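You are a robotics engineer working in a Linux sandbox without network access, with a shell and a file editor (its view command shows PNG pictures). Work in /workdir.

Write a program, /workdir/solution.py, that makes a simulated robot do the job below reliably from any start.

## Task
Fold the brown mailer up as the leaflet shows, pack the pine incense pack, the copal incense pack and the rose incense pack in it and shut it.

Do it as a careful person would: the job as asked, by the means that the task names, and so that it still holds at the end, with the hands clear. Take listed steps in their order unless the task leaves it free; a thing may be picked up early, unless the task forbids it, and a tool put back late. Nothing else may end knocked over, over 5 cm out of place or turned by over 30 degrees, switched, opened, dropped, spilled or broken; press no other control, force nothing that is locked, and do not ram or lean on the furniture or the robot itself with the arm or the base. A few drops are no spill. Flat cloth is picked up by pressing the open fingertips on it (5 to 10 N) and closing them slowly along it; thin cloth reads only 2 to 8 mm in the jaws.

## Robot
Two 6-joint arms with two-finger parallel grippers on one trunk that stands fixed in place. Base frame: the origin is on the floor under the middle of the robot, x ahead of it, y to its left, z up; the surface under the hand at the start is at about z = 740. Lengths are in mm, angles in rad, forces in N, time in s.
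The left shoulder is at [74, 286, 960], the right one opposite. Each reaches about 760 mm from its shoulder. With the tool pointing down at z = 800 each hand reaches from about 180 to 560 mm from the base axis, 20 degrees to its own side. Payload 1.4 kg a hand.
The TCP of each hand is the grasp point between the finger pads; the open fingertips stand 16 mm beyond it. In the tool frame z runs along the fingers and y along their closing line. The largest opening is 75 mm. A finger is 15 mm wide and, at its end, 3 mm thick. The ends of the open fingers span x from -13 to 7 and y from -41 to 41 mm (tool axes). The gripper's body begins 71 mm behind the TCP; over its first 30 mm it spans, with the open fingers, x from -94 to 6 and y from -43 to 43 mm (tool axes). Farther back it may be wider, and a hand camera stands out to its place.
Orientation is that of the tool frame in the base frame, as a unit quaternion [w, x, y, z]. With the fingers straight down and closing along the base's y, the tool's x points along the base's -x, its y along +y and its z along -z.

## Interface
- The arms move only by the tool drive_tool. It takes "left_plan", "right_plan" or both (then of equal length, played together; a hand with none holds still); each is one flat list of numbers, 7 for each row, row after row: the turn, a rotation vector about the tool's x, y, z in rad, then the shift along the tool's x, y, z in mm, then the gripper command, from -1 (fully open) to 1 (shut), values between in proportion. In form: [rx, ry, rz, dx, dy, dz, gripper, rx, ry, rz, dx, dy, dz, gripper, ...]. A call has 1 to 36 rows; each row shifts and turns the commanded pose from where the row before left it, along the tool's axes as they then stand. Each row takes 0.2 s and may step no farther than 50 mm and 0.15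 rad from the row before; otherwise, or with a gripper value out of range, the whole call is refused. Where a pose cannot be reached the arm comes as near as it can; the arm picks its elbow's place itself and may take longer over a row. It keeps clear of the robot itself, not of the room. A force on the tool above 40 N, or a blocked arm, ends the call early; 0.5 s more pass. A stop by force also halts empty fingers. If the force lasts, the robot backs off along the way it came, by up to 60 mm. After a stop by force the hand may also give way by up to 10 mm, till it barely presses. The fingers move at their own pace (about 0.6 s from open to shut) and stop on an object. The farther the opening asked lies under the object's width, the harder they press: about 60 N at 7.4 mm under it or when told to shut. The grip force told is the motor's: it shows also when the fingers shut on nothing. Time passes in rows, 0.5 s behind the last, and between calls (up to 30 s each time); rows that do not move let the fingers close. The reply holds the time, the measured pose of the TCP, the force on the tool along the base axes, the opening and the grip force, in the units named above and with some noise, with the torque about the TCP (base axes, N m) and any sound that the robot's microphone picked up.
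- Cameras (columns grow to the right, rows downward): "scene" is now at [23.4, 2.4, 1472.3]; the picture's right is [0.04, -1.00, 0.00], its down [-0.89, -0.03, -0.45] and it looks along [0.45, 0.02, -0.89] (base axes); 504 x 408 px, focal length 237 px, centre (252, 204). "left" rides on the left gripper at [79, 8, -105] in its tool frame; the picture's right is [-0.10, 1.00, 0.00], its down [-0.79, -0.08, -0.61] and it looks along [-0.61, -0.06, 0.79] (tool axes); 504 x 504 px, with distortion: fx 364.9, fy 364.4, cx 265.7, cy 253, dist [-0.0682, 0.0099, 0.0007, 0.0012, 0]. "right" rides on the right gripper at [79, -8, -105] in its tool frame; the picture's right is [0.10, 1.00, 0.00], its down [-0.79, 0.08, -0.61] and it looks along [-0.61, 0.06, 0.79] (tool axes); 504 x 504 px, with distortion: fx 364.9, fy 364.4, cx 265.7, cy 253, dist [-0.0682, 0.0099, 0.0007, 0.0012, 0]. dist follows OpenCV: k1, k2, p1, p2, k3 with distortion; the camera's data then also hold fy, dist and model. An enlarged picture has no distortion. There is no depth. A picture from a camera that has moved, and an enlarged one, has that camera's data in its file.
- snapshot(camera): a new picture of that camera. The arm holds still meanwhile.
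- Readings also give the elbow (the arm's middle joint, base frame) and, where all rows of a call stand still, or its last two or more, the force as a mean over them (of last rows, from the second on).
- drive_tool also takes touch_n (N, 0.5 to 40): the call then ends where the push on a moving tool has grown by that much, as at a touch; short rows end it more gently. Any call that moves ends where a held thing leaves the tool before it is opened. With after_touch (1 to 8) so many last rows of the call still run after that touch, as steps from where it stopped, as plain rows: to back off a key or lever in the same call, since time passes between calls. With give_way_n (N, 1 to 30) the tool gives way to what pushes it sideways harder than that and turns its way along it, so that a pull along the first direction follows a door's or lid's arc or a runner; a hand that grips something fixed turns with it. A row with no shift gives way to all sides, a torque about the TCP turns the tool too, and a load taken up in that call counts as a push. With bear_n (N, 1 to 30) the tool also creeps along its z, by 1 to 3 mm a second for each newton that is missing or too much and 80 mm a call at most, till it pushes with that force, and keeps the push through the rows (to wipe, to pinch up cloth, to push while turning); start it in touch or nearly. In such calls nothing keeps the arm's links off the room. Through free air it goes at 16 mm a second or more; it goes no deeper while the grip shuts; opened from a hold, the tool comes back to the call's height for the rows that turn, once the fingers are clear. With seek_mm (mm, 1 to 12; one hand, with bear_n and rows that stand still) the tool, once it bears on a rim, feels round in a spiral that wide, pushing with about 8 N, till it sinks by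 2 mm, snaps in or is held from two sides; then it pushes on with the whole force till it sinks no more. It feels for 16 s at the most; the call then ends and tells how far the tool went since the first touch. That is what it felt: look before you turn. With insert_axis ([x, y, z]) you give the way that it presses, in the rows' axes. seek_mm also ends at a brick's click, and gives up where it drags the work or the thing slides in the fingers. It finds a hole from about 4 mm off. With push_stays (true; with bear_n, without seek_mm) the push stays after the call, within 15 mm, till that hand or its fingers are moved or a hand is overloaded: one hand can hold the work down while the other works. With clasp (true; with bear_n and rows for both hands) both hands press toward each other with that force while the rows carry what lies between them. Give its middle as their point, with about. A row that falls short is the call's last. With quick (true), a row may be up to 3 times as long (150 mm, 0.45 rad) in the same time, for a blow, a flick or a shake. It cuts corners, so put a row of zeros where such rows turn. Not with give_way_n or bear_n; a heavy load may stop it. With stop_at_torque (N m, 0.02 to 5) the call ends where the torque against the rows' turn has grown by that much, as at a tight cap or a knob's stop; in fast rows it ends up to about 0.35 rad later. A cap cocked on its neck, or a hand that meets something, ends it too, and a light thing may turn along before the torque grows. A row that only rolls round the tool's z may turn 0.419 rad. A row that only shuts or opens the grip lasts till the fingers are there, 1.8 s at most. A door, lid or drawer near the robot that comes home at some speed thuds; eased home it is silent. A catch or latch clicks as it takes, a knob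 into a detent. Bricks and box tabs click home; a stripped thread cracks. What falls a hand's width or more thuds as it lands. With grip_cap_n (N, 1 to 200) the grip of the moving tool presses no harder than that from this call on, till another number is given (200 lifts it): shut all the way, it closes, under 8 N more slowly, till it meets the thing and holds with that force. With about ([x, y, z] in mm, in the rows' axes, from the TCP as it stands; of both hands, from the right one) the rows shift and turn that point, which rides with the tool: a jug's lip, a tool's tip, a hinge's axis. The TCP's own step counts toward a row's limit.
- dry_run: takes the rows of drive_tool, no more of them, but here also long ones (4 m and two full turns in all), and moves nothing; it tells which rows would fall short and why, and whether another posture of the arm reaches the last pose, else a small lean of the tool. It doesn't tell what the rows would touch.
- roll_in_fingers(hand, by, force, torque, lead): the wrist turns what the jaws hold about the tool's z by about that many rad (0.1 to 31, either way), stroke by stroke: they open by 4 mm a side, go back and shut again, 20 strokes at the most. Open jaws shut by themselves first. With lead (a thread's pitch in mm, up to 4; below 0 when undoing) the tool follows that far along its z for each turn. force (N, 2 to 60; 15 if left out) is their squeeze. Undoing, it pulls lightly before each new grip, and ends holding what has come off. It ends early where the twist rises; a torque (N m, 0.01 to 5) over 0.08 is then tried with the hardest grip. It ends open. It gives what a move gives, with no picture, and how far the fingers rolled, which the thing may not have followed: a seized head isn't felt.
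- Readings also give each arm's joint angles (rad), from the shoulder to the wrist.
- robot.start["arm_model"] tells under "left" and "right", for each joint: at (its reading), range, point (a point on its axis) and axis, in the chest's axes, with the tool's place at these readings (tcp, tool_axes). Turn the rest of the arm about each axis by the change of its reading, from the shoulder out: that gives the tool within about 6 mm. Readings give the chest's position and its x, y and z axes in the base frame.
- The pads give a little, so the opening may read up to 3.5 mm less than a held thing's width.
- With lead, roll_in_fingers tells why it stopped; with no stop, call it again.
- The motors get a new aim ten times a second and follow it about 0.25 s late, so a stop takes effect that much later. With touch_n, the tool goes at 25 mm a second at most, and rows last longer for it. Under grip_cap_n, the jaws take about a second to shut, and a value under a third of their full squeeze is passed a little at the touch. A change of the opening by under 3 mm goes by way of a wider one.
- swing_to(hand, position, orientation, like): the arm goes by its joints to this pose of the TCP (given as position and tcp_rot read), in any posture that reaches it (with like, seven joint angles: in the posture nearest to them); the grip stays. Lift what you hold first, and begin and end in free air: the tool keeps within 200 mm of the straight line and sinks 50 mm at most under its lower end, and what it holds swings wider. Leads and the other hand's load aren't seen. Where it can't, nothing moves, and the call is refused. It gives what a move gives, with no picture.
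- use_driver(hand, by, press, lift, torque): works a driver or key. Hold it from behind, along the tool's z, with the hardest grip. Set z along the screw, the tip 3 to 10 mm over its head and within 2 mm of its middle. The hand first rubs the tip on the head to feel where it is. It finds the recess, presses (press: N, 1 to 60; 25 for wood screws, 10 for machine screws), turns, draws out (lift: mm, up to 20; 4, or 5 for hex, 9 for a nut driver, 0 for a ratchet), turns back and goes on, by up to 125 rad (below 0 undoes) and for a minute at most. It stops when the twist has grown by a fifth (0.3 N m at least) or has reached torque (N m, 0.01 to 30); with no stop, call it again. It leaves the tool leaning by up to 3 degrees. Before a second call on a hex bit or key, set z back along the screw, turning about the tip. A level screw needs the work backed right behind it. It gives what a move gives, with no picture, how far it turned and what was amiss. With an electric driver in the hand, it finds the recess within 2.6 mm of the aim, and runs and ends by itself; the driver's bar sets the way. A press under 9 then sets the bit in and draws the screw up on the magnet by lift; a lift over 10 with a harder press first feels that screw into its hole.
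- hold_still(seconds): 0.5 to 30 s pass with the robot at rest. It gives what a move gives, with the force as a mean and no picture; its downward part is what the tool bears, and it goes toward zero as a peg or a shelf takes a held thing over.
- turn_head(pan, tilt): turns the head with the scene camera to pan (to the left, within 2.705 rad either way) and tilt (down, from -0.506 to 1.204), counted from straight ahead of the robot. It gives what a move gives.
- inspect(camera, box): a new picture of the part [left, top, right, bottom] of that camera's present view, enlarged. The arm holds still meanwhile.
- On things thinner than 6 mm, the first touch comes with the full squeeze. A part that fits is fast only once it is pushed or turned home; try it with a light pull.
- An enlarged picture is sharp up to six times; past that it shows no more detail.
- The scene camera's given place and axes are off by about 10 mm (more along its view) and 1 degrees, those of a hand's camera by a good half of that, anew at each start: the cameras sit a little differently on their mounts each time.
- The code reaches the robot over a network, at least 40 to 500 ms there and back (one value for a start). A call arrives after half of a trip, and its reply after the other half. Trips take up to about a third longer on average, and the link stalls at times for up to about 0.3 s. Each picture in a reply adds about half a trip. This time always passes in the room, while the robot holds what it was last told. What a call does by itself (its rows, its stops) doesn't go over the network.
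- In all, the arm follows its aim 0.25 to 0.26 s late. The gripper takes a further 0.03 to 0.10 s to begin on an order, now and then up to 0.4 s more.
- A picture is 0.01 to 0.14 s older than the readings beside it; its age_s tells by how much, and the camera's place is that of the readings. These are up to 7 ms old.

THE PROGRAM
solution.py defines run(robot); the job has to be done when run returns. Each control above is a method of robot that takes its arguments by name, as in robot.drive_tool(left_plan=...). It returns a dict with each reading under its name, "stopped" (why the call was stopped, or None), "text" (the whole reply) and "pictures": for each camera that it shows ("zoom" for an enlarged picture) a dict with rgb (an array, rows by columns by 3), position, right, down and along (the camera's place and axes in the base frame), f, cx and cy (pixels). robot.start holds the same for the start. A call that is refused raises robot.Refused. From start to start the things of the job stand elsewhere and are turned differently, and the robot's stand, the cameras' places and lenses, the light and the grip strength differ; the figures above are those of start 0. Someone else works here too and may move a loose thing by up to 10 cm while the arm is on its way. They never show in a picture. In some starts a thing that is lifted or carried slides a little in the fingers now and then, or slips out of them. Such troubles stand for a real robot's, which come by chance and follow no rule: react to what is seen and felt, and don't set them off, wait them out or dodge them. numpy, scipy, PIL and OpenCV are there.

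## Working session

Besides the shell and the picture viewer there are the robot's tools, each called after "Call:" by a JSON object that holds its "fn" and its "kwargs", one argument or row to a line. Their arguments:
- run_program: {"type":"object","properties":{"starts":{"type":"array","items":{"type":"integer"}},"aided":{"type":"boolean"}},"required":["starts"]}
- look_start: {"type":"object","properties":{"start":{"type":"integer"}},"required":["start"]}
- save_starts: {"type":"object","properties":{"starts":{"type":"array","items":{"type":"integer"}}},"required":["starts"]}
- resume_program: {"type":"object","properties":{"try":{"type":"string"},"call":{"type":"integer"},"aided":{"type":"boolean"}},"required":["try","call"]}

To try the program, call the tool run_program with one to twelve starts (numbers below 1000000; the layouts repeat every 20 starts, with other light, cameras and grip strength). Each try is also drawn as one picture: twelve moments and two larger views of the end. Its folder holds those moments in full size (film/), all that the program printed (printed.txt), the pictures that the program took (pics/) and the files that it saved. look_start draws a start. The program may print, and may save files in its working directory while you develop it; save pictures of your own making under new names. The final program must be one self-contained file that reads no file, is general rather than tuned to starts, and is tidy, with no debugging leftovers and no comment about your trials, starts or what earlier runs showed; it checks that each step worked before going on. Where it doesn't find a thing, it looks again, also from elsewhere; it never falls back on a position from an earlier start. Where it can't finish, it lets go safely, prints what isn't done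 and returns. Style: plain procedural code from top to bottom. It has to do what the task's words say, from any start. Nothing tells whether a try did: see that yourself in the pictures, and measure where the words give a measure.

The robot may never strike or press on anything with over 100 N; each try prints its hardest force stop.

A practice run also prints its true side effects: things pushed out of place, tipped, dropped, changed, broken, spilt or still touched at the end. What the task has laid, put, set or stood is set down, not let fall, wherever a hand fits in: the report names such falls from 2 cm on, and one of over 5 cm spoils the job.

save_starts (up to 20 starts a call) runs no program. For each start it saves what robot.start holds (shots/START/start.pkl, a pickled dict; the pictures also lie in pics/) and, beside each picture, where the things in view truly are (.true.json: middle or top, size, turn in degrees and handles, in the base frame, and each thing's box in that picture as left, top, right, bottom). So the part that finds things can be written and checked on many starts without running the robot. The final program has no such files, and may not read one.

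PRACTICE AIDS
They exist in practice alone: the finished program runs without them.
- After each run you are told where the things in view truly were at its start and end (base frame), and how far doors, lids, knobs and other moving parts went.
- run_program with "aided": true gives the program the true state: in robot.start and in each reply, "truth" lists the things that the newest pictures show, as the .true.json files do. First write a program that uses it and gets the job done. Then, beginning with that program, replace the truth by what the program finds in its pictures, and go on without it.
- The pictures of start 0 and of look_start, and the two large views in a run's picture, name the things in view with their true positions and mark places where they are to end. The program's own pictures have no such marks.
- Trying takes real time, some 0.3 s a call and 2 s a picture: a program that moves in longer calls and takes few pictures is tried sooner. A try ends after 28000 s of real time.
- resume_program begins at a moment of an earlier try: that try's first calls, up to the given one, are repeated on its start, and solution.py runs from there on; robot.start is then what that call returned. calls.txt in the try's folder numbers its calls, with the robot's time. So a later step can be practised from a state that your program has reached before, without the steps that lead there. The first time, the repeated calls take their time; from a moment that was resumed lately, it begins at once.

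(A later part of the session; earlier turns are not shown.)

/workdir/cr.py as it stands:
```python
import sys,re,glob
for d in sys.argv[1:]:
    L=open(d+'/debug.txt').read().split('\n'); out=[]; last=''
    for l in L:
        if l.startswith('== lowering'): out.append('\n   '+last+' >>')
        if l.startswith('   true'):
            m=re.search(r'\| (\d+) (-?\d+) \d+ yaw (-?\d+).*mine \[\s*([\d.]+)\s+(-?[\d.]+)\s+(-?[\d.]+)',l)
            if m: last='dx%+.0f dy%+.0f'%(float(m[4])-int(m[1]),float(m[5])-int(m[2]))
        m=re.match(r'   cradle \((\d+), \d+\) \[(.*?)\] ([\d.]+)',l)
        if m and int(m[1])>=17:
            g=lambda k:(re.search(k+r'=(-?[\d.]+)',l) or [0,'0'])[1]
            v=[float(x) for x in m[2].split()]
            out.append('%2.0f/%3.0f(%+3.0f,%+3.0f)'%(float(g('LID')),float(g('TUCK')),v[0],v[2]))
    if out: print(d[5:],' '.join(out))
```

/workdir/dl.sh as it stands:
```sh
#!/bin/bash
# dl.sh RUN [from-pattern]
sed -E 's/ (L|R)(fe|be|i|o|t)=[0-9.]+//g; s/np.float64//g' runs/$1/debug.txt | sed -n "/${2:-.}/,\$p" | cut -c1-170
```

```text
truly, parts that move: brown mailer right back ear turns from 90 (shut) to 0 (open) degrees: 0 at the start, 0 to 112.7 on the way, 89.4 at the end; brown mailer right outer wall turns from 90 (shut) to 0 (open) degrees: -0 at the start, -0.2 to 90.1 on the way, 89.6 at the end; brown mailer right wall top turns from 90 (shut) to 0 (open) degrees: -0 at the start, -2.8 to 90.9 on the way, 88.9 at the end; brown mailer right inner wall turns from 90 (shut) to 0 (open) degrees: -0 at the start, -0 to 150.9 on the way, 90.5 at the end; brown mailer right lid wing turns from 90 (shut) to 0 (open) degrees: 0 at the start, 0 to 172 on the way, 93.7 at the end; brown mailer right front ear turns from 90 (shut) to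 0 (open) degrees: -0 at the start, -0 to 107.3 on the way, 89.3 at the end; brown mailer back wall turns from 90 (shut) to 0 (open) degrees: -0 at the start, -0.4 to 106.8 on the way, 91.1 at the end; brown mailer left outer wall turns from 90 (shut) to 0 (open) degrees: -0 at the start, -0.1 to 90.1 on the way, 89.6 at the end
The mailer is folded, packed and shut.

start 183: the program ran to its end; ended at 935 s after 506 calls; force stops 0; side effects: none; picture: runs/079_start183/film.png
truly, at the start (base frame, mm): brown mailer middle [362.0, -10.0, 741.0], turned -93.0 degrees; pine incense pack middle [450.0, 313.0, 748.0], turned -72.0 degrees; brown mailer inside top [366.0, -10.0, 743.0], turned -93.0 degrees; copal incense pack middle [530.0, -226.0, 748.0], turned -79.0 degrees; rose incense pack middle [392.0, -311.0, 748.0], turned -89.0 degrees; brown mailer right outer wall middle [355.0, -159.0, 741.0], turned to -0.0 degrees (shut 90.0, open 0.0); brown mailer right wall top middle [353.0, -198.0, 741.0], turned to -0.0 degrees (shut 90.0, open 0.0); brown mailer right back ear middle [437.0, -145.0, 741.0], turned to 0.0 degrees (shut 90.0, open 0.0); brown mailer right inner wall middle [352.0, -236.0, 741.0], turned to -0.0 degrees (shut 90.0, open 0.0); brown mailer right front ear middle [275.0, -137.0, 741.0], turned to -0.0 degrees (shut 90.0, open 0.0); brown mailer left front ear middle [286.0, 124.0, 741.0], turned to -0.0 degrees (shut 90.0, open 0.0); brown mailer left outer wall middle [369.0, 139.0, 741.0], turned to -0.0 degrees (shut 90.0, open 0.0); brown mailer right lid wing middle [519.0, -145.0, 741.0], turned to 0.0 degrees (shut 90.0, open 0.0); brown mailer left wall top middle [370.0, 177.0, 741.0], turned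 to -0.0 degrees (shut 90.0, open 0.0); brown mailer back wall middle [445.0, -14.0, 741.0], turned to -0.0 degrees (shut 90.0, open 0.0); brown mailer front wall middle [279.0, -6.0, 741.0], turned to -0.0 degrees (shut 90.0, open 0.0)
truly, at the end (base frame, mm): brown mailer middle [368.0, 1.0, 741.0], turned -97.0 degrees; pine incense pack middle [378.0, -3.0, 751.0], turned 174.0 degrees; mould wall middle [315.0, -455.0, 763.0], turned -90.0 degrees; mould wall middle [346.0, -455.0, 763.0], turned -90.0 degrees; mould wall middle [377.0, -455.0, 763.0], turned -90.0 degrees; mould wall middle [408.0, -455.0, 763.0], turned -90.0 degrees; rammer middle [446.0, -455.0, 771.0], turned -90.0 degrees; parts rack middle [420.0, -455.0, 749.0], turned -90.0 degrees; rammer middle [486.0, -455.0, 771.0], turned -90.0 degrees; brown mailer right wall top middle [355.0, -108.0, 813.0], turned to 87.5 degrees (shut 90.0, open 0.0); brown mailer left wall top middle [382.0, 110.0, 813.0], turned to 86.6 degrees (shut 90.0, open 0.0); brown mailer right outer wall middle [355.0, -112.0, 777.0], turned to 89.6 degrees (shut 90.0, open 0.0); brown mailer left front ear middle [352.0, 114.0, 777.0], turned to 89.4 degrees (shut 90.0, open 0.0); brown mailer right front ear middle [325.0, -105.0, 777.0], turned to 89.4 degrees (shut 90.0, open 0.0); rammer middle [526.0, -455.0, 771.0], turned -90.0 degrees; brown mailer right inner wall middle [355.0, -105.0, 778.0], turned to 91.9 degrees (shut 90.0, open 0.0)
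truly, parts that move: brown mailer right outer wall turns from 90 (shut) to 0 (open) degrees: -0 at the start, -0.2 to 90.1 on the way, 89.6 at the end; brown mailer right wall top turns from 90 (shut) to 0 (open) degrees: -0 at the start, -2.6 to 89.3 on the way, 87.5 at the end; brown mailer right back ear turns from 90 (shut) to 0 (open) degrees: 0 at the start, 0 to 114.9 on the way, 89.4 at the end; brown mailer right inner wall turns from 90 (shut) to 0 (open) degrees: -0 at the start, -0 to 147.8 on the way, 91.9 at the end; brown mailer right front ear turns from 90 (shut) to 0 (open) degrees: -0 at the start, -0 to 112.1 on the way, 89.4 at the end; brown mailer left front ear turns from 90 (shut) to 0 (open) degrees: -0 at the start, -0 to 113.4 on the way, 89.4 at the end; brown mailer left outer wall turns from 90 (shut) to 0 (open) degrees: -0 at the start, -0.2 to 90.1 on the way, 89.6 at the end; brown mailer right lid wing turns from 90 (shut) to 0 (open) degrees: 0 at the start, 0 to 172 on the way, 92.7 at the end
The mailer is folded, packed and shut.

start 184: the program ran to its end; ended at 1078 s after 507 calls; force stops 1, the hardest at 40 N; side effects: none; picture: runs/079_start184/film.png
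truly, at the start (base frame, mm): brown mailer middle [353.0, -4.0, 741.0], turned -89.0 degrees; pine incense pack middle [460.0, 311.0, 748.0], turned -107.0 degrees; brown mailer inside top [357.0, -3.0, 743.0], turned -89.0 degrees; copal incense pack middle [556.0, -210.0, 748.0], turned -102.0 degrees; rose incense pack middle [509.0, -299.0, 748.0], turned 102.0 degrees; mould wall middle [315.0, -455.0, 763.0], turned -90.0 degrees; mould wall middle [346.0, -455.0, 763.0], turned -90.0 degrees; mould wall middle [377.0, -455.0, 763.0], turned -90.0 degrees; brown mailer left front ear middle [270.0, 126.0, 741.0], turned to -0.0 degrees (shut 90.0, open 0.0); mould wall middle [408.0, -455.0, 763.0], turned -90.0 degrees; brown mailer front wall middle [271.0, -5.0, 741.0], turned to -0.0 degrees (shut 90.0, open 0.0); brown mailer left outer wall middle [351.0, 145.0, 741.0], turned to -0.0 degrees (shut 90.0, open 0.0); parts rack middle [420.0, -455.0, 749.0], turned -90.0 degrees; rammer middle [446.0, -455.0, 771.0], turned -90.0 degrees; brown mailer left wall top middle [350.0, 184.0, 741.0], turned to -0.0 degrees (shut 90.0, open 0.0); brown mailer left inner wall middle [349.0, 222.0, 741.0], turned to -0.0 degrees (shut 90.0, open 0.0)
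truly, at the end (base frame, mm): brown mailer middle [374.0, -5.0, 741.0], turned -94.0 degrees; pine incense pack middle [384.0, -8.0, 751.0], turned 177.0 degrees; copal incense pack middle [383.0, -8.0, 767.0], turned -5.0 degrees; mould wall middle [315.0, -455.0, 763.0], turned -90.0 degrees; mould wall middle [346.0, -455.0, 763.0], turned -90.0 degrees; mould wall middle [377.0, -455.0, 763.0], turned -90.0 degrees; mould wall middle [408.0, -455.0, 763.0], turned -90.0 degrees; rammer middle [446.0, -455.0, 771.0], turned -90.0 degrees; parts rack middle [420.0, -455.0, 749.0], turned -90.0 degrees; rammer middle [486.0, -455.0, 771.0], turned -90.0 degrees; brown mailer right wall top middle [367.0, -115.0, 813.0], turned to 88.3 degrees (shut 90.0, open 0.0); brown mailer left wall top middle [381.0, 105.0, 813.0], turned to 86.0 degrees (shut 90.0, open 0.0); rammer middle [526.0, -455.0, 771.0], turned -90.0 degrees; brown mailer right outer wall middle [367.0, -118.0, 777.0], turned to 89.6 degrees (shut 90.0, open 0.0); brown mailer right front ear middle [337.0, -113.0, 777.0], turned to 89.4 degrees (shut 90.0, open 0.0); brown mailer left front ear middle [351.0, 107.0, 777.0], turned to 89.4 degrees (shut 90.0, open 0.0)
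truly, parts that move: brown mailer left front ear turns from 90 (shut) to 0 (open) degrees: -0 at the start, -0 to 110.8 on the way, 89.4 at the end; brown mailer front wall turns from 90 (shut) to 0 (open) degrees: -0 at the start, -0 to 108 on the way, 84.4 at the end; brown mailer left outer wall turns from 90 (shut) to 0 (open) degrees: -0 at the start, -8.2 to 90.1 on the way, 89.6 at the end; brown mailer left wall top turns from 90 (shut) to 0 (open) degrees: -0 at the start, -3.7 to 87 on the way, 86 at the end; brown mailer left inner wall turns from 90 (shut) to 0 (open) degrees: -0 at the start, -0.3 to 150.2 on the way, 93.5 at the end; brown mailer right inner wall turns from 90 (shut) to 0 (open) degrees: -0 at the start, -0 to 150.5 on the way, 91.1 at the end; brown mailer right wall top turns from 90 (shut) to 0 (open) degrees: -0 at the start, -3.1 to 91.1 on the way, 88.3 at the end; brown mailer left back ear turns from 90 (shut) to 0 (open) degrees: 0 at the start, -1.6 to 111.2 on the way, 89.5 at the end
The mailer is folded, packed and shut.

start 185: the program ran to its end; ended at 995 s after 519 calls; force stops 0; side effects: none; picture: runs/079_start185/film.png
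truly, at the start (base frame, mm): brown mailer middle [337.0, 71.0, 741.0], turned -64.0 degrees; pine incense pack middle [410.0, 349.0, 748.0], turned -62.0 degrees; brown mailer inside top [340.0, 72.0, 743.0], turned -64.0 degrees; copal incense pack middle [548.0, -174.0, 748.0], turned -74.0 degrees; rose incense pack middle [443.0, -265.0, 748.0], turned -85.0 degrees; brown mailer left back ear middle [353.0, 224.0, 741.0], turned to 0.0 degrees (shut 90.0, open 0.0); brown mailer left outer wall middle [272.0, 205.0, 741.0], turned to -0.0 degrees (shut 90.0, open 0.0); brown mailer left wall top middle [255.0, 240.0, 741.0], turned to -0.0 degrees (shut 90.0, open 0.0); brown mailer left lid wing middle [428.0, 257.0, 741.0], turned to 0.0 degrees (shut 90.0, open 0.0); brown mailer left inner wall middle [239.0, 274.0, 741.0], turned to -0.0 degrees (shut 90.0, open 0.0); brown mailer back wall middle [412.0, 107.0, 741.0], turned to -0.0 degrees (shut 90.0, open 0.0); brown mailer left front ear middle [207.0, 153.0, 741.0], turned to -0.0 degrees (shut 90.0, open 0.0); brown mailer lid middle [485.0, 142.0, 741.0], turned to -0.0 degrees (shut 90.0, open 0.0); brown mailer right front ear middle [320.0, -82.0, 741.0], turned to -0.0 degrees (shut 90.0, open 0.0); brown mailer front wall middle [262.0, 35.0, 741.0], turned to -0.0 degrees (shut 90.0, open 0.0); brown mailer right wall top middle [418.0, -98.0, 741.0], turned to -0.0 degrees (shut 90.0, open 0.0)
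truly, at the end (base frame, mm): brown mailer middle [383.0, -2.0, 741.0], turned -94.0 degrees; pine incense pack middle [389.0, 0.0, 751.0], turned 175.0 degrees; mould wall middle [346.0, -455.0, 763.0], turned -90.0 degrees; mould wall middle [315.0, -455.0, 763.0], turned -90.0 degrees; mould wall middle [377.0, -455.0, 763.0], turned -90.0 degrees; mould wall middle [408.0, -455.0, 763.0], turned -90.0 degrees; rammer middle [446.0, -455.0, 771.0], turned -90.0 degrees; parts rack middle [420.0, -455.0, 749.0], turned -90.0 degrees; rammer middle [486.0, -455.0, 771.0], turned -90.0 degrees; brown mailer right wall top middle [375.0, -112.0, 813.0], turned to 86.3 degrees (shut 90.0, open 0.0); brown mailer left wall top middle [390.0, 108.0, 813.0], turned to 87.2 degrees (shut 90.0, open 0.0); rammer middle [526.0, -455.0, 771.0], turned -90.0 degrees; brown mailer right outer wall middle [375.0, -115.0, 777.0], turned to 89.6 degrees (shut 90.0, open 0.0); brown mailer left outer wall middle [390.0, 112.0, 777.0], turned to 89.6 degrees (shut 90.0, open 0.0); brown mailer right front ear middle [346.0, -110.0, 777.0], turned to 89.4 degrees (shut 90.0, open 0.0); brown mailer right inner wall middle [376.0, -108.0, 778.0], turned to 93.1 degrees (shut 90.0, open 0.0)
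truly, parts that move: brown mailer left back ear turns from 90 (shut) to 0 (open) degrees: 0 at the start, 0 to 117.9 on the way, 89.4 at the end; brown mailer left outer wall turns from 90 (shut) to 0 (open) degrees: -0 at the start, -0.1 to 90.2 on the way, 89.6 at the end; brown mailer left wall top turns from 90 (shut) to 0 (open) degrees: -0 at the start, -2.2 to 93.4 on the way, 87.2 at the end; brown mailer left lid wing turns from 90 (shut) to 0 (open) degrees: 0 at the start, 0 to 172 on the way, 91.4 at the end; brown mailer left inner wall turns from 90 (shut) to 0 (open) degrees: -0 at the start, -0 to 140.7 on the way, 92.2 at the end; brown mailer back wall turns from 90 (shut) to 0 (open) degrees: -0 at the start, -0.4 to 106.3 on the way, 91.1 at the end; brown mailer left front ear turns from 90 (shut) to 0 (open) degrees: -0 at the start, -0 to 115.9 on the way, 89.4 at the end; brown mailer lid turns from 90 (shut) to 0 (open) degrees: -0 at the start, -4.3 to 91.9 on the way, 91.6 at the end
The mailer is folded, packed and shut.

start 186: the program ran to its end; ended at 1073 s after 543 calls; force stops 1, the hardest at 40 N; side effects: none; picture: runs/079_start186/film.png
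truly, at the start (base frame, mm): brown mailer middle [357.0, 61.0, 741.0], turned -95.0 degrees; pine incense pack middle [392.0, 395.0, 748.0], turned -60.0 degrees; brown mailer inside top [361.0, 60.0, 743.0], turned -95.0 degrees; copal incense pack middle [500.0, -152.0, 748.0], turned -90.0 degrees; rose incense pack middle [519.0, -214.0, 748.0], turned -89.0 degrees; mould wall middle [315.0, -405.0, 763.0], turned -90.0 degrees; mould wall middle [346.0, -405.0, 763.0], turned -90.0 degrees; brown mailer left outer wall middle [370.0, 209.0, 741.0], turned to -0.0 degrees (shut 90.0, open 0.0); mould wall middle [377.0, -405.0, 763.0], turned -90.0 degrees; brown mailer left front ear middle [287.0, 198.0, 741.0], turned to -0.0 degrees (shut 90.0, open 0.0); brown mailer left wall top middle [373.0, 248.0, 741.0], turned to -0.0 degrees (shut 90.0, open 0.0); mould wall middle [408.0, -405.0, 763.0], turned -90.0 degrees; brown mailer left back ear middle [449.0, 184.0, 741.0], turned to 0.0 degrees (shut 90.0, open 0.0); brown mailer left inner wall middle [376.0, 286.0, 741.0], turned to -0.0 degrees (shut 90.0, open 0.0); parts rack middle [420.0, -405.0, 749.0], turned -90.0 degrees; brown mailer front wall middle [274.0, 68.0, 741.0], turned to -0.0 degrees (shut 90.0, open 0.0)
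truly, at the end (base frame, mm): brown mailer middle [375.0, 6.0, 741.0], turned -94.0 degrees; pine incense pack middle [400.0, 14.0, 751.0], turned 177.0 degrees; copal incense pack middle [363.0, 16.0, 751.0], turned -3.0 degrees; mould wall middle [346.0, -405.0, 763.0], turned -90.0 degrees; mould wall middle [315.0, -405.0, 763.0], turned -90.0 degrees; mould wall middle [377.0, -405.0, 763.0], turned -90.0 degrees; mould wall middle [408.0, -405.0, 763.0], turned -90.0 degrees; rammer middle [446.0, -405.0, 771.0], turned -90.0 degrees; parts rack middle [420.0, -405.0, 749.0], turned -90.0 degrees; rammer middle [486.0, -405.0, 771.0], turned -90.0 degrees; rammer middle [526.0, -405.0, 771.0], turned -90.0 degrees; brown mailer right wall top middle [367.0, -104.0, 813.0], turned to 88.6 degrees (shut 90.0, open 0.0); brown mailer left wall top middle [384.0, 116.0, 813.0], turned to 86.2 degrees (shut 90.0, open 0.0); brown mailer right outer wall middle [367.0, -107.0, 777.0], turned to 89.6 degrees (shut 90.0, open 0.0); brown mailer left outer wall middle [384.0, 119.0, 777.0], turned to 89.6 degrees (shut 90.0, open 0.0); brown mailer right front ear middle [338.0, -101.0, 777.0], turned to 89.4 degrees (shut 90.0, open 0.0)
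truly, parts that move: brown mailer left outer wall turns from 90 (shut) to 0 (open) degrees: -0 at the start, -0.1 to 90.1 on the way, 89.6 at the end; brown mailer left front ear turns from 90 (shut) to 0 (open) degrees: -0 at the start, -0 to 108.6 on the way, 89.4 at the end; brown mailer left wall top turns from 90 (shut) to 0 (open) degrees: -0 at the start, -2.6 to 89.9 on the way, 86.2 at the end; brown mailer left back ear turns from 90 (shut) to 0 (open) degrees: 0 at the start, -0.1 to 115.1 on the way, 89.5 at the end; brown mailer left inner wall turns from 90 (shut) to 0 (open) degrees: -0 at the start, -0 to 145 on the way, 93.2 at the end; brown mailer front wall turns from 90 (shut) to 0 (open) degrees: -0 at the start, -0 to 111.6 on the way, 86.5 at the end; brown mailer back wall turns from 90 (shut) to 0 (open) degrees: -0 at the start, -0.4 to 105.5 on the way, 91.1 at the end; brown mailer left lid wing turns from 90 (shut) to 0 (open) degrees: 0 at the start, 0 to 172 on the way, 93.7 at the end
The mailer is folded, packed and shut.

start 188: the program ran to its end; ended at 507 s after 243 calls; force stops 0; side effects: none; picture: runs/079_start188/film.png
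truly, at the start (base frame, mm): brown mailer middle [307.0, 23.0, 741.0], turned -80.0 degrees; pine incense pack middle [469.0, 274.0, 748.0], turned -106.0 degrees; brown mailer inside top [311.0, 23.0, 743.0], turned -80.0 degrees; copal incense pack middle [509.0, -173.0, 748.0], turned -78.0 degrees; rose incense pack middle [535.0, -290.0, 748.0], turned 65.0 degrees; brown mailer right outer wall middle [333.0, -124.0, 741.0], turned to -0.0 degrees (shut 90.0, open 0.0); brown mailer right wall top middle [340.0, -162.0, 741.0], turned to -0.0 degrees (shut 90.0, open 0.0); brown mailer right front ear middle [250.0, -120.0, 741.0], turned to -0.0 degrees (shut 90.0, open 0.0); brown mailer right inner wall middle [347.0, -199.0, 741.0], turned to -0.0 degrees (shut 90.0, open 0.0); brown mailer right back ear middle [410.0, -92.0, 741.0], turned to 0.0 degrees (shut 90.0, open 0.0); brown mailer front wall middle [225.0, 8.0, 741.0], turned to -0.0 degrees (shut 90.0, open 0.0); brown mailer back wall middle [388.0, 37.0, 741.0], turned to -0.0 degrees (shut 90.0, open 0.0); brown mailer right lid wing middle [490.0, -74.0, 741.0], turned to 0.0 degrees (shut 90.0, open 0.0); brown mailer left front ear middle [203.0, 137.0, 741.0], turned to -0.0 degrees (shut 90.0, open 0.0); brown mailer left outer wall middle [280.0, 169.0, 741.0], turned to -0.0 degrees (shut 90.0, open 0.0); brown mailer left wall top middle [273.0, 208.0, 741.0], turned to -0.0 degrees (shut 90.0, open 0.0)
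truly, at the end (base frame, mm): brown mailer middle [329.0, 52.0, 742.0], turned -42.0 degrees; pine incense pack middle [281.0, 391.0, 748.0], turned -60.0 degrees; brown mailer inside top [332.0, 55.0, 743.0], turned -42.0 degrees; copal incense pack middle [352.0, -270.0, 748.0], turned -90.0 degrees; rose incense pack middle [535.0, -290.0, 748.0], turned 65.0 degrees; mould wall middle [346.0, -455.0, 763.0], turned -90.0 degrees; mould wall middle [315.0, -455.0, 763.0], turned -90.0 degrees; mould wall middle [377.0, -455.0, 763.0], turned -90.0 degrees; mould wall middle [408.0, -455.0, 763.0], turned -90.0 degrees; rammer middle [446.0, -455.0, 771.0], turned -90.0 degrees; parts rack middle [420.0, -455.0, 749.0], turned -90.0 degrees; brown mailer left lid wing middle [343.0, 259.0, 742.0], turned to 0.2 degrees (shut 90.0, open 0.0); rammer middle [486.0, -455.0, 771.0], turned -90.0 degrees; rammer middle [526.0, -455.0, 771.0], turned -90.0 degrees; brown mailer left back ear middle [286.0, 200.0, 742.0], turned to 0.3 degrees (shut 90.0, open 0.0); brown mailer right front ear middle [373.0, -95.0, 742.0], turned to 0.3 degrees (shut 90.0, open 0.0)
truly, parts that move: brown mailer right outer wall turns from 90 (shut) to 0 (open) degrees: -0 at the start, -0 to 0.1 on the way, 0 at the end; brown mailer right wall top turns from 90 (shut) to 0 (open) degrees: -0 at the start, -0 to 0.3 on the way, 0.3 at the end; brown mailer right front ear turns from 90 (shut) to 0 (open) degrees: -0 at the start, -0 to 0.5 on the way, 0.3 at the end; brown mailer right inner wall turns from 90 (shut) to 0 (open) degrees: -0 at the start, -0 to -0 on the way, -0 at the end; brown mailer right back ear turns from 90 (shut) to 0 (open) degrees: 0 at the start, 0 to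 0.1 on the way, 0.1 at the end; brown mailer front wall turns from 90 (shut) to 0 (open) degrees: -0 at the start, -0 to 2.8 on the way, 0 at the end; brown mailer back wall turns from 90 (shut) to 0 (open) degrees: -0 at the start, -0.1 to -0 on the way, -0 at the end; brown mailer right lid wing turns from 90 (shut) to 0 (open) degrees: 0 at the start, 0 to 0.1 on the way, 0.1 at the end
Stopped: raising the back wall didn't succeed
Not done: folding the walls, squaring the tray, packing the incense, folding the wings and the tuck flap, shutting the lid

start 191: the program ran to its end; ended at 955 s after 501 calls; force stops 2, the hardest at 40 N; side effects: none; picture: runs/079_start191/film.png
truly, at the start (base frame, mm): brown mailer middle [309.0, 12.0, 741.0], turned -75.0 degrees; pine incense pack middle [444.0, 289.0, 748.0], turned -70.0 degrees; brown mailer inside top [312.0, 13.0, 743.0], turned -75.0 degrees; copal incense pack middle [556.0, -207.0, 748.0], turned -87.0 degrees; rose incense pack middle [500.0, -268.0, 748.0], turned -91.0 degrees; brown mailer left back ear middle [352.0, 160.0, 741.0], turned to 0.0 degrees (shut 90.0, open 0.0); brown mailer left outer wall middle [269.0, 156.0, 741.0], turned to -0.0 degrees (shut 90.0, open 0.0); brown mailer back wall middle [389.0, 34.0, 741.0], turned to -0.0 degrees (shut 90.0, open 0.0); brown mailer left wall top middle [259.0, 193.0, 741.0], turned to -0.0 degrees (shut 90.0, open 0.0); brown mailer left front ear middle [195.0, 116.0, 741.0], turned to -0.0 degrees (shut 90.0, open 0.0); brown mailer front wall middle [229.0, -10.0, 741.0], turned to -0.0 degrees (shut 90.0, open 0.0); mould wall middle [315.0, -455.0, 763.0], turned -90.0 degrees; brown mailer left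 lid wing middle [432.0, 178.0, 741.0], turned to 0.0 degrees (shut 90.0, open 0.0); brown mailer lid middle [467.0, 55.0, 741.0], turned to -0.0 degrees (shut 90.0, open 0.0); mould wall middle [346.0, -455.0, 763.0], turned -90.0 degrees; brown mailer left inner wall middle [249.0, 230.0, 741.0], turned to -0.0 degrees (shut 90.0, open 0.0)
truly, at the end (base frame, mm): brown mailer middle [381.0, 3.0, 741.0], turned -94.0 degrees; pine incense pack middle [396.0, 15.0, 751.0], turned 174.0 degrees; copal incense pack middle [384.0, 2.0, 767.0], turned -11.0 degrees; mould wall middle [346.0, -455.0, 763.0], turned -90.0 degrees; mould wall middle [315.0, -455.0, 763.0], turned -90.0 degrees; mould wall middle [377.0, -455.0, 763.0], turned -90.0 degrees; mould wall middle [408.0, -455.0, 763.0], turned -90.0 degrees; rammer middle [446.0, -455.0, 771.0], turned -90.0 degrees; parts rack middle [420.0, -455.0, 749.0], turned -90.0 degrees; rammer middle [486.0, -455.0, 771.0], turned -90.0 degrees; brown mailer right wall top middle [373.0, -107.0, 813.0], turned to 87.3 degrees (shut 90.0, open 0.0); rammer middle [526.0, -455.0, 771.0], turned -90.0 degrees; brown mailer left wall top middle [389.0, 113.0, 813.0], turned to 85.9 degrees (shut 90.0, open 0.0); brown mailer right outer wall middle [372.0, -110.0, 777.0], turned to 89.6 degrees (shut 90.0, open 0.0); brown mailer right front ear middle [342.0, -105.0, 778.0], turned to 89.3 degrees (shut 90.0, open 0.0); brown mailer left front ear middle [358.0, 115.0, 778.0], turned to 89.3 degrees (shut 90.0, open 0.0)
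truly, parts that move: brown mailer left back ear turns from 90 (shut) to 0 (open) degrees: 0 at the start, 0 to 118.2 on the way, 89.5 at the end; brown mailer left outer wall turns from 90 (shut) to 0 (open) degrees: -0 at the start, -0.1 to 90.1 on the way, 89.6 at the end; brown mailer back wall turns from 90 (shut) to 0 (open) degrees: -0 at the start, -0.4 to 105.9 on the way, 91 at the end; brown mailer left wall top turns from 90 (shut) to 0 (open) degrees: -0 at the start, -3.2 to 90.3 on the way, 85.9 at the end; brown mailer left front ear turns from 90 (shut) to 0 (open) degrees: -0 at the start, -0 to 111.2 on the way, 89.3 at the end; brown mailer front wall turns from 90 (shut) to 0 (open) degrees: -0 at the start, -0 to 108.3 on the way, 83.2 at the end; brown mailer left lid wing turns from 90 (shut) to 0 (open) degrees: 0 at the start, 0 to 172 on the way, 90.2 at the end; brown mailer lid turns from 90 (shut) to 0 (open) degrees: -0 at the start, -2.9 to 91.9 on the way, 91.4 at the end
The mailer is folded, packed and shut.

start 192: the program ran to its end; ended at 905 s after 525 calls; force stops 1, the hardest at 40 N; side effects: none; picture: runs/079_start192/film.png
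truly, at the start (base frame, mm): brown mailer middle [238.0, -99.0, 741.0], turned -86.0 degrees; pine incense pack middle [351.0, 266.0, 748.0], turned -86.0 degrees; brown mailer inside top [242.0, -99.0, 743.0], turned -86.0 degrees; copal incense pack middle [463.0, -284.0, 748.0], turned -71.0 degrees; rose incense pack middle [450.0, -368.0, 748.0], turned -91.0 degrees; mould wall middle [265.0, -555.0, 763.0], turned -90.0 degrees; mould wall middle [296.0, -555.0, 763.0], turned -90.0 degrees; mould wall middle [327.0, -555.0, 763.0], turned -90.0 degrees; brown mailer left back ear middle [309.0, 38.0, 741.0], turned to 0.0 degrees (shut 90.0, open 0.0); brown mailer left outer wall middle [227.0, 50.0, 741.0], turned to -0.0 degrees (shut 90.0, open 0.0); mould wall middle [358.0, -555.0, 763.0], turned -90.0 degrees; brown mailer left wall top middle [224.0, 88.0, 741.0], turned to -0.0 degrees (shut 90.0, open 0.0); brown mailer back wall middle [321.0, -93.0, 741.0], turned to -0.0 degrees (shut 90.0, open 0.0); brown mailer left lid wing middle [391.0, 41.0, 741.0], turned to 0.0 degrees (shut 90.0, open 0.0); rammer middle [396.0, -555.0, 771.0], turned -90.0 degrees; parts rack middle [370.0, -555.0, 749.0], turned -90.0 degrees
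truly, at the end (base frame, mm): brown mailer middle [382.0, 3.0, 741.0], turned -94.0 degrees; pine incense pack middle [389.0, 2.0, 751.0], turned 177.0 degrees; mould wall middle [327.0, -555.0, 763.0], turned -90.0 degrees; brown mailer right wall top middle [375.0, -107.0, 813.0], turned to 87.3 degrees (shut 90.0, open 0.0); mould wall middle [358.0, -555.0, 763.0], turned -90.0 degrees; mould wall middle [296.0, -555.0, 763.0], turned -90.0 degrees; brown mailer left wall top middle [389.0, 113.0, 813.0], turned to 87.5 degrees (shut 90.0, open 0.0); rammer middle [396.0, -555.0, 771.0], turned -90.0 degrees; mould wall middle [265.0, -555.0, 763.0], turned -90.0 degrees; brown mailer left front ear middle [360.0, 115.0, 777.0], turned to 89.4 degrees (shut 90.0, open 0.0); brown mailer right outer wall middle [375.0, -110.0, 777.0], turned to 89.6 degrees (shut 90.0, open 0.0); parts rack middle [370.0, -555.0, 749.0], turned -90.0 degrees; brown mailer right front ear middle [345.0, -105.0, 777.0], turned to 89.4 degrees (shut 90.0, open 0.0); brown mailer left outer wall middle [390.0, 116.0, 777.0], turned to 89.6 degrees (shut 90.0, open 0.0); blue t-shirt middle [439.0, 540.0, 742.0], its own corners (two of the hem, then the upper outer ends) [[179.0, 722.0, 742.0], [179.0, 358.0, 743.0], [566.0, 265.0, 743.0], [566.0, 815.0, 743.0]], the middle of its top edge [663.0, 540.0, 742.0], 100% lying open; brown mailer right inner wall middle [375.0, -103.0, 778.0], turned to 92.1 degrees (shut 90.0, open 0.0)
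truly, parts that move: brown mailer left back ear turns from 90 (shut) to 0 (open) degrees: 0 at the start, 0 to 117.8 on the way, 89.4 at the end; brown mailer left outer wall turns from 90 (shut) to 0 (open) degrees: -0 at the start, -0.2 to 90.5 on the way, 89.6 at the end; brown mailer left wall top turns from 90 (shut) to 0 (open) degrees: -0 at the start, -2.4 to 92.9 on the way, 87.5 at the end; brown mailer back wall turns from 90 (shut) to 0 (open) degrees: -0 at the start, -0.4 to 105.6 on the way, 91 at the end; brown mailer left lid wing turns from 90 (shut) to 0 (open) degrees: 0 at the start, 0 to 172 on the way, 93.5 at the end; brown mailer right inner wall turns from 90 (shut) to 0 (open) degrees: -0 at the start, -0 to 146.5 on the way, 92.1 at the end; brown mailer right wall top turns from 90 (shut) to 0 (open) degrees: -0 at the start, -1.9 to 89.7 on the way, 87.3 at the end; brown mailer right outer wall turns from 90 (shut) to 0 (open) degrees: -0 at the start, -0.2 to 90.1 on the way, 89.6 at the end
The mailer is folded, packed and shut.

start 194: the program ran to its end; ended at 911 s after 531 calls; force stops 2, the hardest at 40 N; side effects: none; picture: runs/079_start194/film.png
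truly, at the start (base frame, mm): brown mailer middle [305.0, 37.0, 741.0], turned -86.0 degrees; pine incense pack middle [347.0, 356.0, 748.0], turned -111.0 degrees; brown mailer inside top [309.0, 37.0, 743.0], turned -86.0 degrees; copal incense pack middle [481.0, -186.0, 748.0], turned -91.0 degrees; rose incense pack middle [399.0, -271.0, 748.0], turned -93.0 degrees; brown mailer right outer wall middle [316.0, -112.0, 741.0], turned to -0.0 degrees (shut 90.0, open 0.0); brown mailer right wall top middle [319.0, -150.0, 741.0], turned to -0.0 degrees (shut 90.0, open 0.0); brown mailer left back ear middle [377.0, 173.0, 741.0], turned to 0.0 degrees (shut 90.0, open 0.0); brown mailer left outer wall middle [295.0, 186.0, 741.0], turned to -0.0 degrees (shut 90.0, open 0.0); brown mailer left wall top middle [292.0, 224.0, 741.0], turned to -0.0 degrees (shut 90.0, open 0.0); brown mailer right inner wall middle [322.0, -188.0, 741.0], turned to -0.0 degrees (shut 90.0, open 0.0); brown mailer right front ear middle [234.0, -99.0, 741.0], turned to -0.0 degrees (shut 90.0, open 0.0); brown mailer left inner wall middle [289.0, 262.0, 741.0], turned to -0.0 degrees (shut 90.0, open 0.0); brown mailer right back ear middle [396.0, -87.0, 741.0], turned to 0.0 degrees (shut 90.0, open 0.0); brown mailer left lid wing middle [459.0, 176.0, 741.0], turned to 0.0 degrees (shut 90.0, open 0.0); brown mailer left front ear middle [215.0, 161.0, 741.0], turned to -0.0 degrees (shut 90.0, open 0.0)
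truly, at the end (base frame, mm): brown mailer middle [376.0, -5.0, 741.0], turned -93.0 degrees; pine incense pack middle [383.0, -9.0, 751.0], turned 175.0 degrees; mould wall middle [327.0, -455.0, 763.0], turned -90.0 degrees; mould wall middle [296.0, -455.0, 763.0], turned -90.0 degrees; mould wall middle [358.0, -455.0, 763.0], turned -90.0 degrees; mould wall middle [265.0, -455.0, 763.0], turned -90.0 degrees; rammer middle [396.0, -455.0, 771.0], turned -90.0 degrees; parts rack middle [370.0, -455.0, 749.0], turned -90.0 degrees; rammer middle [436.0, -455.0, 771.0], turned -90.0 degrees; rammer middle [476.0, -455.0, 771.0], turned -90.0 degrees; brown mailer right wall top middle [371.0, -115.0, 813.0], turned to 86.8 degrees (shut 90.0, open 0.0); brown mailer left wall top middle [381.0, 105.0, 813.0], turned to 85.9 degrees (shut 90.0, open 0.0); brown mailer right outer wall middle [371.0, -118.0, 777.0], turned to 89.6 degrees (shut 90.0, open 0.0); brown mailer right front ear middle [340.0, -114.0, 778.0], turned to 89.3 degrees (shut 90.0, open 0.0); brown mailer left front ear middle [349.0, 106.0, 778.0], turned to 89.3 degrees (shut 90.0, open 0.0); brown mailer left outer wall middle [381.0, 108.0, 777.0], turned to 89.6 degrees (shut 90.0, open 0.0)
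truly, parts that move: brown mailer right outer wall turns from 90 (shut) to 0 (open) degrees: -0 at the start, -0.1 to 90.1 on the way, 89.6 at the end; brown mailer right wall top turns from 90 (shut) to 0 (open) degrees: -0 at the start, -3 to 90 on the way, 86.8 at the end; brown mailer left back ear turns from 90 (shut) to 0 (open) degrees: 0 at the start, -0.2 to 121.1 on the way, 89.9 at the end; brown mailer left outer wall turns from 90 (shut) to 0 (open) degrees: -0 at the start, -0.2 to 90.3 on the way, 89.6 at the end; brown mailer left wall top turns from 90 (shut) to 0 (open) degrees: -0 at the start, -2.4 to 89.8 on the way, 85.9 at the end; brown mailer right inner wall turns from 90 (shut) to 0 (open) degrees: -0 at the start, -0 to 147 on the way, 92.6 at the end; brown mailer right front ear turns from 90 (shut) to 0 (open) degrees: -0 at the start, -0 to 109.9 on the way, 89.3 at the end; brown mailer left inner wall turns from 90 (shut) to 0 (open) degrees: -0 at the start, -0 to 149.1 on the way, 93.5 at the end
The mailer is folded, packed and shut.

start 199: the program ran to its end; ended at 811 s after 480 calls; force stops 1, the hardest at 40 N; side effects: none; picture: runs/079_start199/film.png
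truly, at the start (base frame, mm): brown mailer middle [312.0, -91.0, 741.0], turned -89.0 degrees; pine incense pack middle [390.0, 238.0, 748.0], turned -112.0 degrees; brown mailer inside top [316.0, -91.0, 743.0], turned -89.0 degrees; copal incense pack middle [543.0, -291.0, 748.0], turned -92.0 degrees; rose incense pack middle [519.0, -360.0, 748.0], turned -81.0 degrees; mould wall middle [315.0, -555.0, 763.0], turned -90.0 degrees; mould wall middle [346.0, -555.0, 763.0], turned -90.0 degrees; mould wall middle [377.0, -555.0, 763.0], turned -90.0 degrees; mould wall middle [408.0, -555.0, 763.0], turned -90.0 degrees; brown mailer left outer wall middle [310.0, 58.0, 741.0], turned to -0.0 degrees (shut 90.0, open 0.0); brown mailer left front ear middle [229.0, 38.0, 741.0], turned to -0.0 degrees (shut 90.0, open 0.0); brown mailer left wall top middle [309.0, 97.0, 741.0], turned to -0.0 degrees (shut 90.0, open 0.0); parts rack middle [420.0, -555.0, 749.0], turned -90.0 degrees; brown mailer left inner wall middle [308.0, 135.0, 741.0], turned to -0.0 degrees (shut 90.0, open 0.0); rammer middle [446.0, -555.0, 771.0], turned -90.0 degrees; brown mailer left back ear middle [391.0, 41.0, 741.0], turned to 0.0 degrees (shut 90.0, open 0.0)
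truly, at the end (base frame, mm): brown mailer middle [312.0, -19.0, 741.0], turned -91.0 degrees; pine incense pack middle [330.0, -26.0, 751.0], turned -179.0 degrees; brown mailer inside top [316.0, -19.0, 743.0], turned -91.0 degrees; copal incense pack middle [327.0, -24.0, 767.0], turned 1.0 degrees; rose incense pack middle [330.0, -25.0, 783.0], turned 1.0 degrees; brown mailer right lid wing middle [333.0, -121.0, 854.0], turned to 92.1 degrees (shut 90.0, open 0.0); brown mailer right wall top middle [311.0, -129.0, 813.0], turned to 80.0 degrees (shut 90.0, open 0.0); brown mailer right outer wall middle [311.0, -133.0, 777.0], turned to 89.6 degrees (shut 90.0, open 0.0); brown mailer right back ear middle [340.0, -130.0, 777.0], turned to 89.4 degrees (shut 90.0, open 0.0); brown mailer right inner wall middle [311.0, -126.0, 779.0], turned to 99.3 degrees (shut 90.0, open 0.0); brown mailer right front ear middle [279.0, -129.0, 778.0], turned to 89.3 degrees (shut 90.0, open 0.0); mould wall middle [346.0, -555.0, 763.0], turned -90.0 degrees; mould wall middle [315.0, -555.0, 763.0], turned -90.0 degrees; mould wall middle [377.0, -555.0, 763.0], turned -90.0 degrees; mould wall middle [408.0, -555.0, 763.0], turned -90.0 degrees; brown mailer left lid wing middle [336.0, 81.0, 854.0], turned to 92.2 degrees (shut 90.0, open 0.0)
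truly, parts that move: brown mailer left outer wall turns from 90 (shut) to 0 (open) degrees: -0 at the start, -0.2 to 90.1 on the way, 89.7 at the end; brown mailer left front ear turns from 90 (shut) to 0 (open) degrees: -0 at the start, -0 to 113.7 on the way, 89.4 at the end; brown mailer left wall top turns from 90 (shut) to 0 (open) degrees: -0 at the start, -1.7 to 84 on the way, 76.9 at the end; brown mailer left inner wall turns from 90 (shut) to 0 (open) degrees: -0 at the start, -0 to 148.7 on the way, 101.4 at the end; brown mailer left back ear turns from 90 (shut) to 0 (open) degrees: 0 at the start, -0.5 to 113.4 on the way, 89.4 at the end; brown mailer right inner wall turns from 90 (shut) to 0 (open) degrees: -0 at the start, -0 to 143.3 on the way, 99.3 at the end; brown mailer right wall top turns from 90 (shut) to 0 (open) degrees: -0 at the start, -2.1 to 94.2 on the way, 80 at the end; brown mailer right outer wall turns from 90 (shut) to 0 (open) degrees: -0 at the start, -0.2 to 90.4 on the way, 89.6 at the end
Stopped: the tuck flap didn't go in behind the front wall
Not done: shutting the lid
```

```bash
cd /workdir; python3 cr.py runs/079_start* | cut -c1-260; ./dl.sh 079_start199 "== folding the right wing" | cut -c1-200
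```

```text
079_start177 
   dx-10 dy+4 >> 16/ 94( +4, +6) 21/110( +0, +1) 23/116( -0, -1) 28/117( +1, +1) 34/120( +1, -0) 36/120( +1, +2) 46/117( -2, +0) 54/113( -3, -0) 66/105( -4, -4)
079_start180 
   dx-4 dy-0 >> 16/ 94( +2, +5) 22/108( -1, -1) 26/113( -2, -1) 30/116( +0, -0) 36/116( +0, -1) 40/119( +2, +0) 42/120( +2, +2) 52/115( -3, +1) 58/111( -3, +1)
079_start181 
   dx-7 dy-1 >> 17/ 94( +3, +4) 19/111( -1, -1) 21/119( +0, -1) 26/120( +2, +0) 32/120( +1, +0) 37/121( +1, +1) 43/120( +0, +2) 52/117( -2, -0) 60/109( -4, +0)
079_start183 
   dx+9 dy-1 >> 15/ 93( +4, +8) 20/108( +1, +5) 24/119( -0, -4) 27/120( +2, +0) 32/121( +1, +0) 36/121( +1, +2) 46/117( -2, +0) 53/114( -2, -1) 61/108( -3, -0)
079_start184 
   dx+3 dy+4 >> 15/ 94( +4, +7) 19/108( +1, +4) 27/115( -4, -6) 29/115( -1, -1) 34/115( -0, -1) 40/115( -0, +1) 46/115( +0, +1) 52/114( +2, +1) 59/106( -2, +2)
079_start185 
   dx-8 dy+2 >> 15/ 96( +7, +6) 15/113( +4, +3) 18/124( +4, -2) 23/124( +4, +1) 30/123( +2, -0) 36/122( +1, +1) 48/112( -7, +1) 60/109( -8, -4) 66/106( -5, -4)
079_start186 
   dx-7 dy-2 >> 14/ 95( +6, +8) 19/109( +2, +4) 23/117( -1, -2) 27/118( +1, +1) 34/118( +0, -1) 30/129( +4, +1) 42/122( -3, +1) 52/120( -3, -2) 57/119( -3, +0)
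079_start191 
   dx-5 dy-3 >> 14/ 95( +2, +4) 19/108( -2, +2) 25/118( -2, -4) 28/118( +1, -1) 34/119( +1, -1) 36/121( +2, +2) 40/122( +3, +3) 47/121( +2, +2) 62/108( -5, -2)
079_start192 
   dx+1 dy-4 >> 14/ 94( +5, +8) 15/112( +4, +4) 19/122( +4, -0) 24/122( +3, +1) 31/121( +1, -0) 51/108( -8, -7) 51/109( -5, -1) 54/111( -3, +2) 64/105( -3, -2)
079_start194 
   dx+4 dy+1 >> 14/ 94( +5, +8) 20/110( +1, +3) 24/119( -0, -4) 27/119( +1, -0) 33/119( +1, -0) 37/119( +1, +1) 42/119( -1, +3) 54/116( -4, -1) 64/104( -5, -4)
079_start199 
   dx-5 dy-6 >> 16/ 94( +6, +6) 19/110( +1, +2) 22/119( +0, -2) 27/119( +1, +0) 32/119( +1, +0) 26/122( +5, +4) 31/123( +4, +4) 34/123( +4, +6) 36/123( +5, +9)
== folding the right wing 666s call 395
      live F=81.5 LID=1.1 Rw=125.1 | 383 4 741 yaw -91 tilt 0
   wing [-2.7  4.7  2.1] 7.9 F=81.8 LID=2.7 Rw=172.0 | 383 4 742 yaw -91 tilt 0
   wing back [ 0.4 -1.3  2.6] 46.8 F=81.9 Rw=105.6 | 382 3 741 yaw -91 tilt 0
      live B=87.7 F=81.9 Rw=92.7 | 382 3 741 yaw -91 tilt 0
   locate [-2.5 -1.1 -0. ] {'right wing': 93, 'back': 88, 'lid': 0} missed 0.000
   true Rw=92.7 | 382 3 741 yaw -91 tilt 0 | mine [375.9  -1.8  -2.2]
== folding the left wing 698s call 413
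      live F=81.9 Lw=120.1 LID=0.8 | 381 3 741 yaw -92 tilt 0
   wing [-2.5 -7.3  6.2] 7.2 F=82.0 Lw=172.0 LID=1.7 | 381 3 741 yaw -92 tilt 0
   wing back [ 0.4 -0.2  4.2] 46.4 F=82.0 Lw=105.8 | 381 4 741 yaw -91 tilt 0
      live B=89.7 F=82.0 Lw=92.7 Rw=92.6 | 381 4 741 yaw -91 tilt 0
   locate [-1.2  1.   0.1] {'left wing': 92, 'back': 90, 'lid': 1} missed 0.000
   true Lw=92.7 Rw=92.6 | 381 4 741 yaw -91 tilt 0 | mine [374.7  -0.8  -2.1]
== folding the tuck flap 729s call 431
   tuck [ 5.4 -0.4  3. ] 2.2 B=80.9 F=82.0 Lw=92.7 LID=4.4 Rw=92.5 TUCK=17.6 | 379 5 741 yaw -92 tilt 0
   tuck [ 0.4 -1.2  0.9] 2.2 B=79.7 F=82.0 Lw=92.7 LID=4.4 TUCK=61.8 | 380 5 741 yaw -92 tilt 0
   tuck [-2.3 -0.9 -2.8] 3.2 B=79.7 F=81.9 Lw=92.7 LID=6.1 TUCK=102.0 | 382 4 742 yaw -93 tilt 0
   upright [ 1.4 -1.7  1.9] 2.2 F=82.5 Lw=92.7 LID=9.1 Rw=92.5 TUCK=47.0 | 379 5 742 yaw -92 tilt 0
      live B=90.5 F=82.2 Lw=92.7 LID=1.1 Rw=92.5 | 379 6 741 yaw -92 tilt 0
   locate [-0.6  1.1 -0.4] {'tuck': 79, 'back': 92, 'lid': 0} missed 0.000
   true Lw=92.7 Rw=92.5 | 379 6 741 yaw -92 tilt 0 | mine [374.2   0.3  -2.5]
== lowering the lid 770s call 453
   cradle (8, 66) [6.9 0.7 3.7] 65.9 B=90.5 Lw=92.7 LID=7.5 Rw=92.5 TUCK=60.7 | 379 6 742 yaw -92 tilt 0
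   cradle (14, 82) [7.9 0.6 9.4] 65.9 B=90.6 Lw=92.7 LID=11.9 Rw=92.5 TUCK=74.4 | 379 6 742 yaw -92 tilt 0
   cradle (17, 98) [ 5.8 -0.5  5.8] 65.9 B=91.1 F=82.1 Lw=92.7 LID=15.6 Rw=92.5 TUCK=94.4 | 379 6 741 yaw -92 tilt 0
   cradle (20, 111) [ 1.3 -0.7  2. ] 50.8 B=91.1 F=82.1 Lw=92.6 LID=19.0 Rw=92.5 TUCK=109.9 | 379 6 741 yaw -92 tilt 0
   cradle (25, 116) [ 0.5 -0.3 -1.8] 49.0 B=91.1 F=82.0 Lw=92.6 LID=22.2 Rw=92.5 TUCK=118.6 | 379 6 741 yaw -92 tilt 0
   cradle (31, 116) [ 1.3 -0.2  0.1] 49.0 B=91.1 F=82.0 Lw=92.6 LID=26.8 Rw=92.5 TUCK=119.3 | 379 6 741 yaw -92 tilt 0
   cradle (37, 116) [ 1.1 -0.1  0.2] 49.0 B=91.1 F=82.0 Lw=92.6 LID=32.4 Rw=92.5 TUCK=119.3 | 379 6 741 yaw -92 tilt 0
   cradle (43, 116) [4.9 0.2 3.9] 57.2 B=91.1 F=81.9 Lw=92.6 LID=26.1 Rw=92.5 TUCK=122.4 | 374 6 741 yaw -92 tilt 0
   cradle (49, 116) [3.5 0.8 4.5] 56.9 B=91.1 F=81.9 Lw=92.6 LID=30.8 Rw=92.5 TUCK=122.9 | 374 6 741 yaw -92 tilt 0
   cradle (55, 115) [4.2 0.7 5.5] 56.9 B=91.1 F=81.9 Lw=92.6 LID=34.4 Rw=92.5 TUCK=122.8 | 374 6 741 yaw -92 tilt 0
   cradle (61, 113) [5.2 1.  9.1] 56.9 B=91.1 F=81.9 Lw=92.6 LID=35.5 Rw=92.5 TUCK=122.6 | 374 6 741 yaw -92 tilt 0
   lid 64 [ 1.4  3.1 -0.4] B=91.1 F=81.7 Lw=92.6 LID=18.7 Rw=92.5 TUCK=108.5 | 347 9 741 yaw -93 tilt 0
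   lid 68 [ 0.6  2.5 -7.7] B=91.0 F=81.7 Lw=92.5 LID=3.7 Rw=92.5 TUCK=100.9 | 330 10 741 yaw -92 tilt 0
   lid 74 [-0.1  1.8 -8.4] B=89.6 F=81.6 Lw=92.5 LID=8.3 Rw=92.5 TUCK=82.6 | 325 10 741 yaw -92 tilt 0
   lid 84 [ 4.3  1.6 -0.1] B=89.5 F=81.6 Lw=92.5 LID=7.7 Rw=92.5 TUCK=82.7 | 325 10 742 yaw -92 tilt 0
   lid 90 [7.7 3.  4.5] B=89.4 F=81.6 Lw=92.5 LID=10.7 Rw=92.5 TUCK=82.7 | 325 10 744 yaw -92 tilt 3
      live B=88.1 F=81.5 Lw=92.5 LID=6.9 Rw=92.4 TUCK=67.5 | 314 9 741 yaw -92 tilt 0
   locate [-32.3 -23.4   1.1] {'lid': 92, 'tuck': 12, 'back': 84} missed 0.145
   locate [-68.4 -24.    1. ] {'lid': -1, 'tuck': 64, 'back': 92} missed 0.000
   true Lw=92.2 Rw=92.1 | 312 -19 741 yaw -91 tilt 0 | mine [305.8 -23.7  -1.4]
   locate [-33.  -28.6   0.9] {'lid': 107, 'tuck': 0, 'back': 80} missed 0.141
   locate [-68.3 -24.    1. ] {'lid': 3, 'tuck': 64, 'back': 90} missed 0.000
FAILED the tuck flap didn't go in behind the front wall ([('lowering the lid', 770.5)], ['shut_lid:2118'])
```

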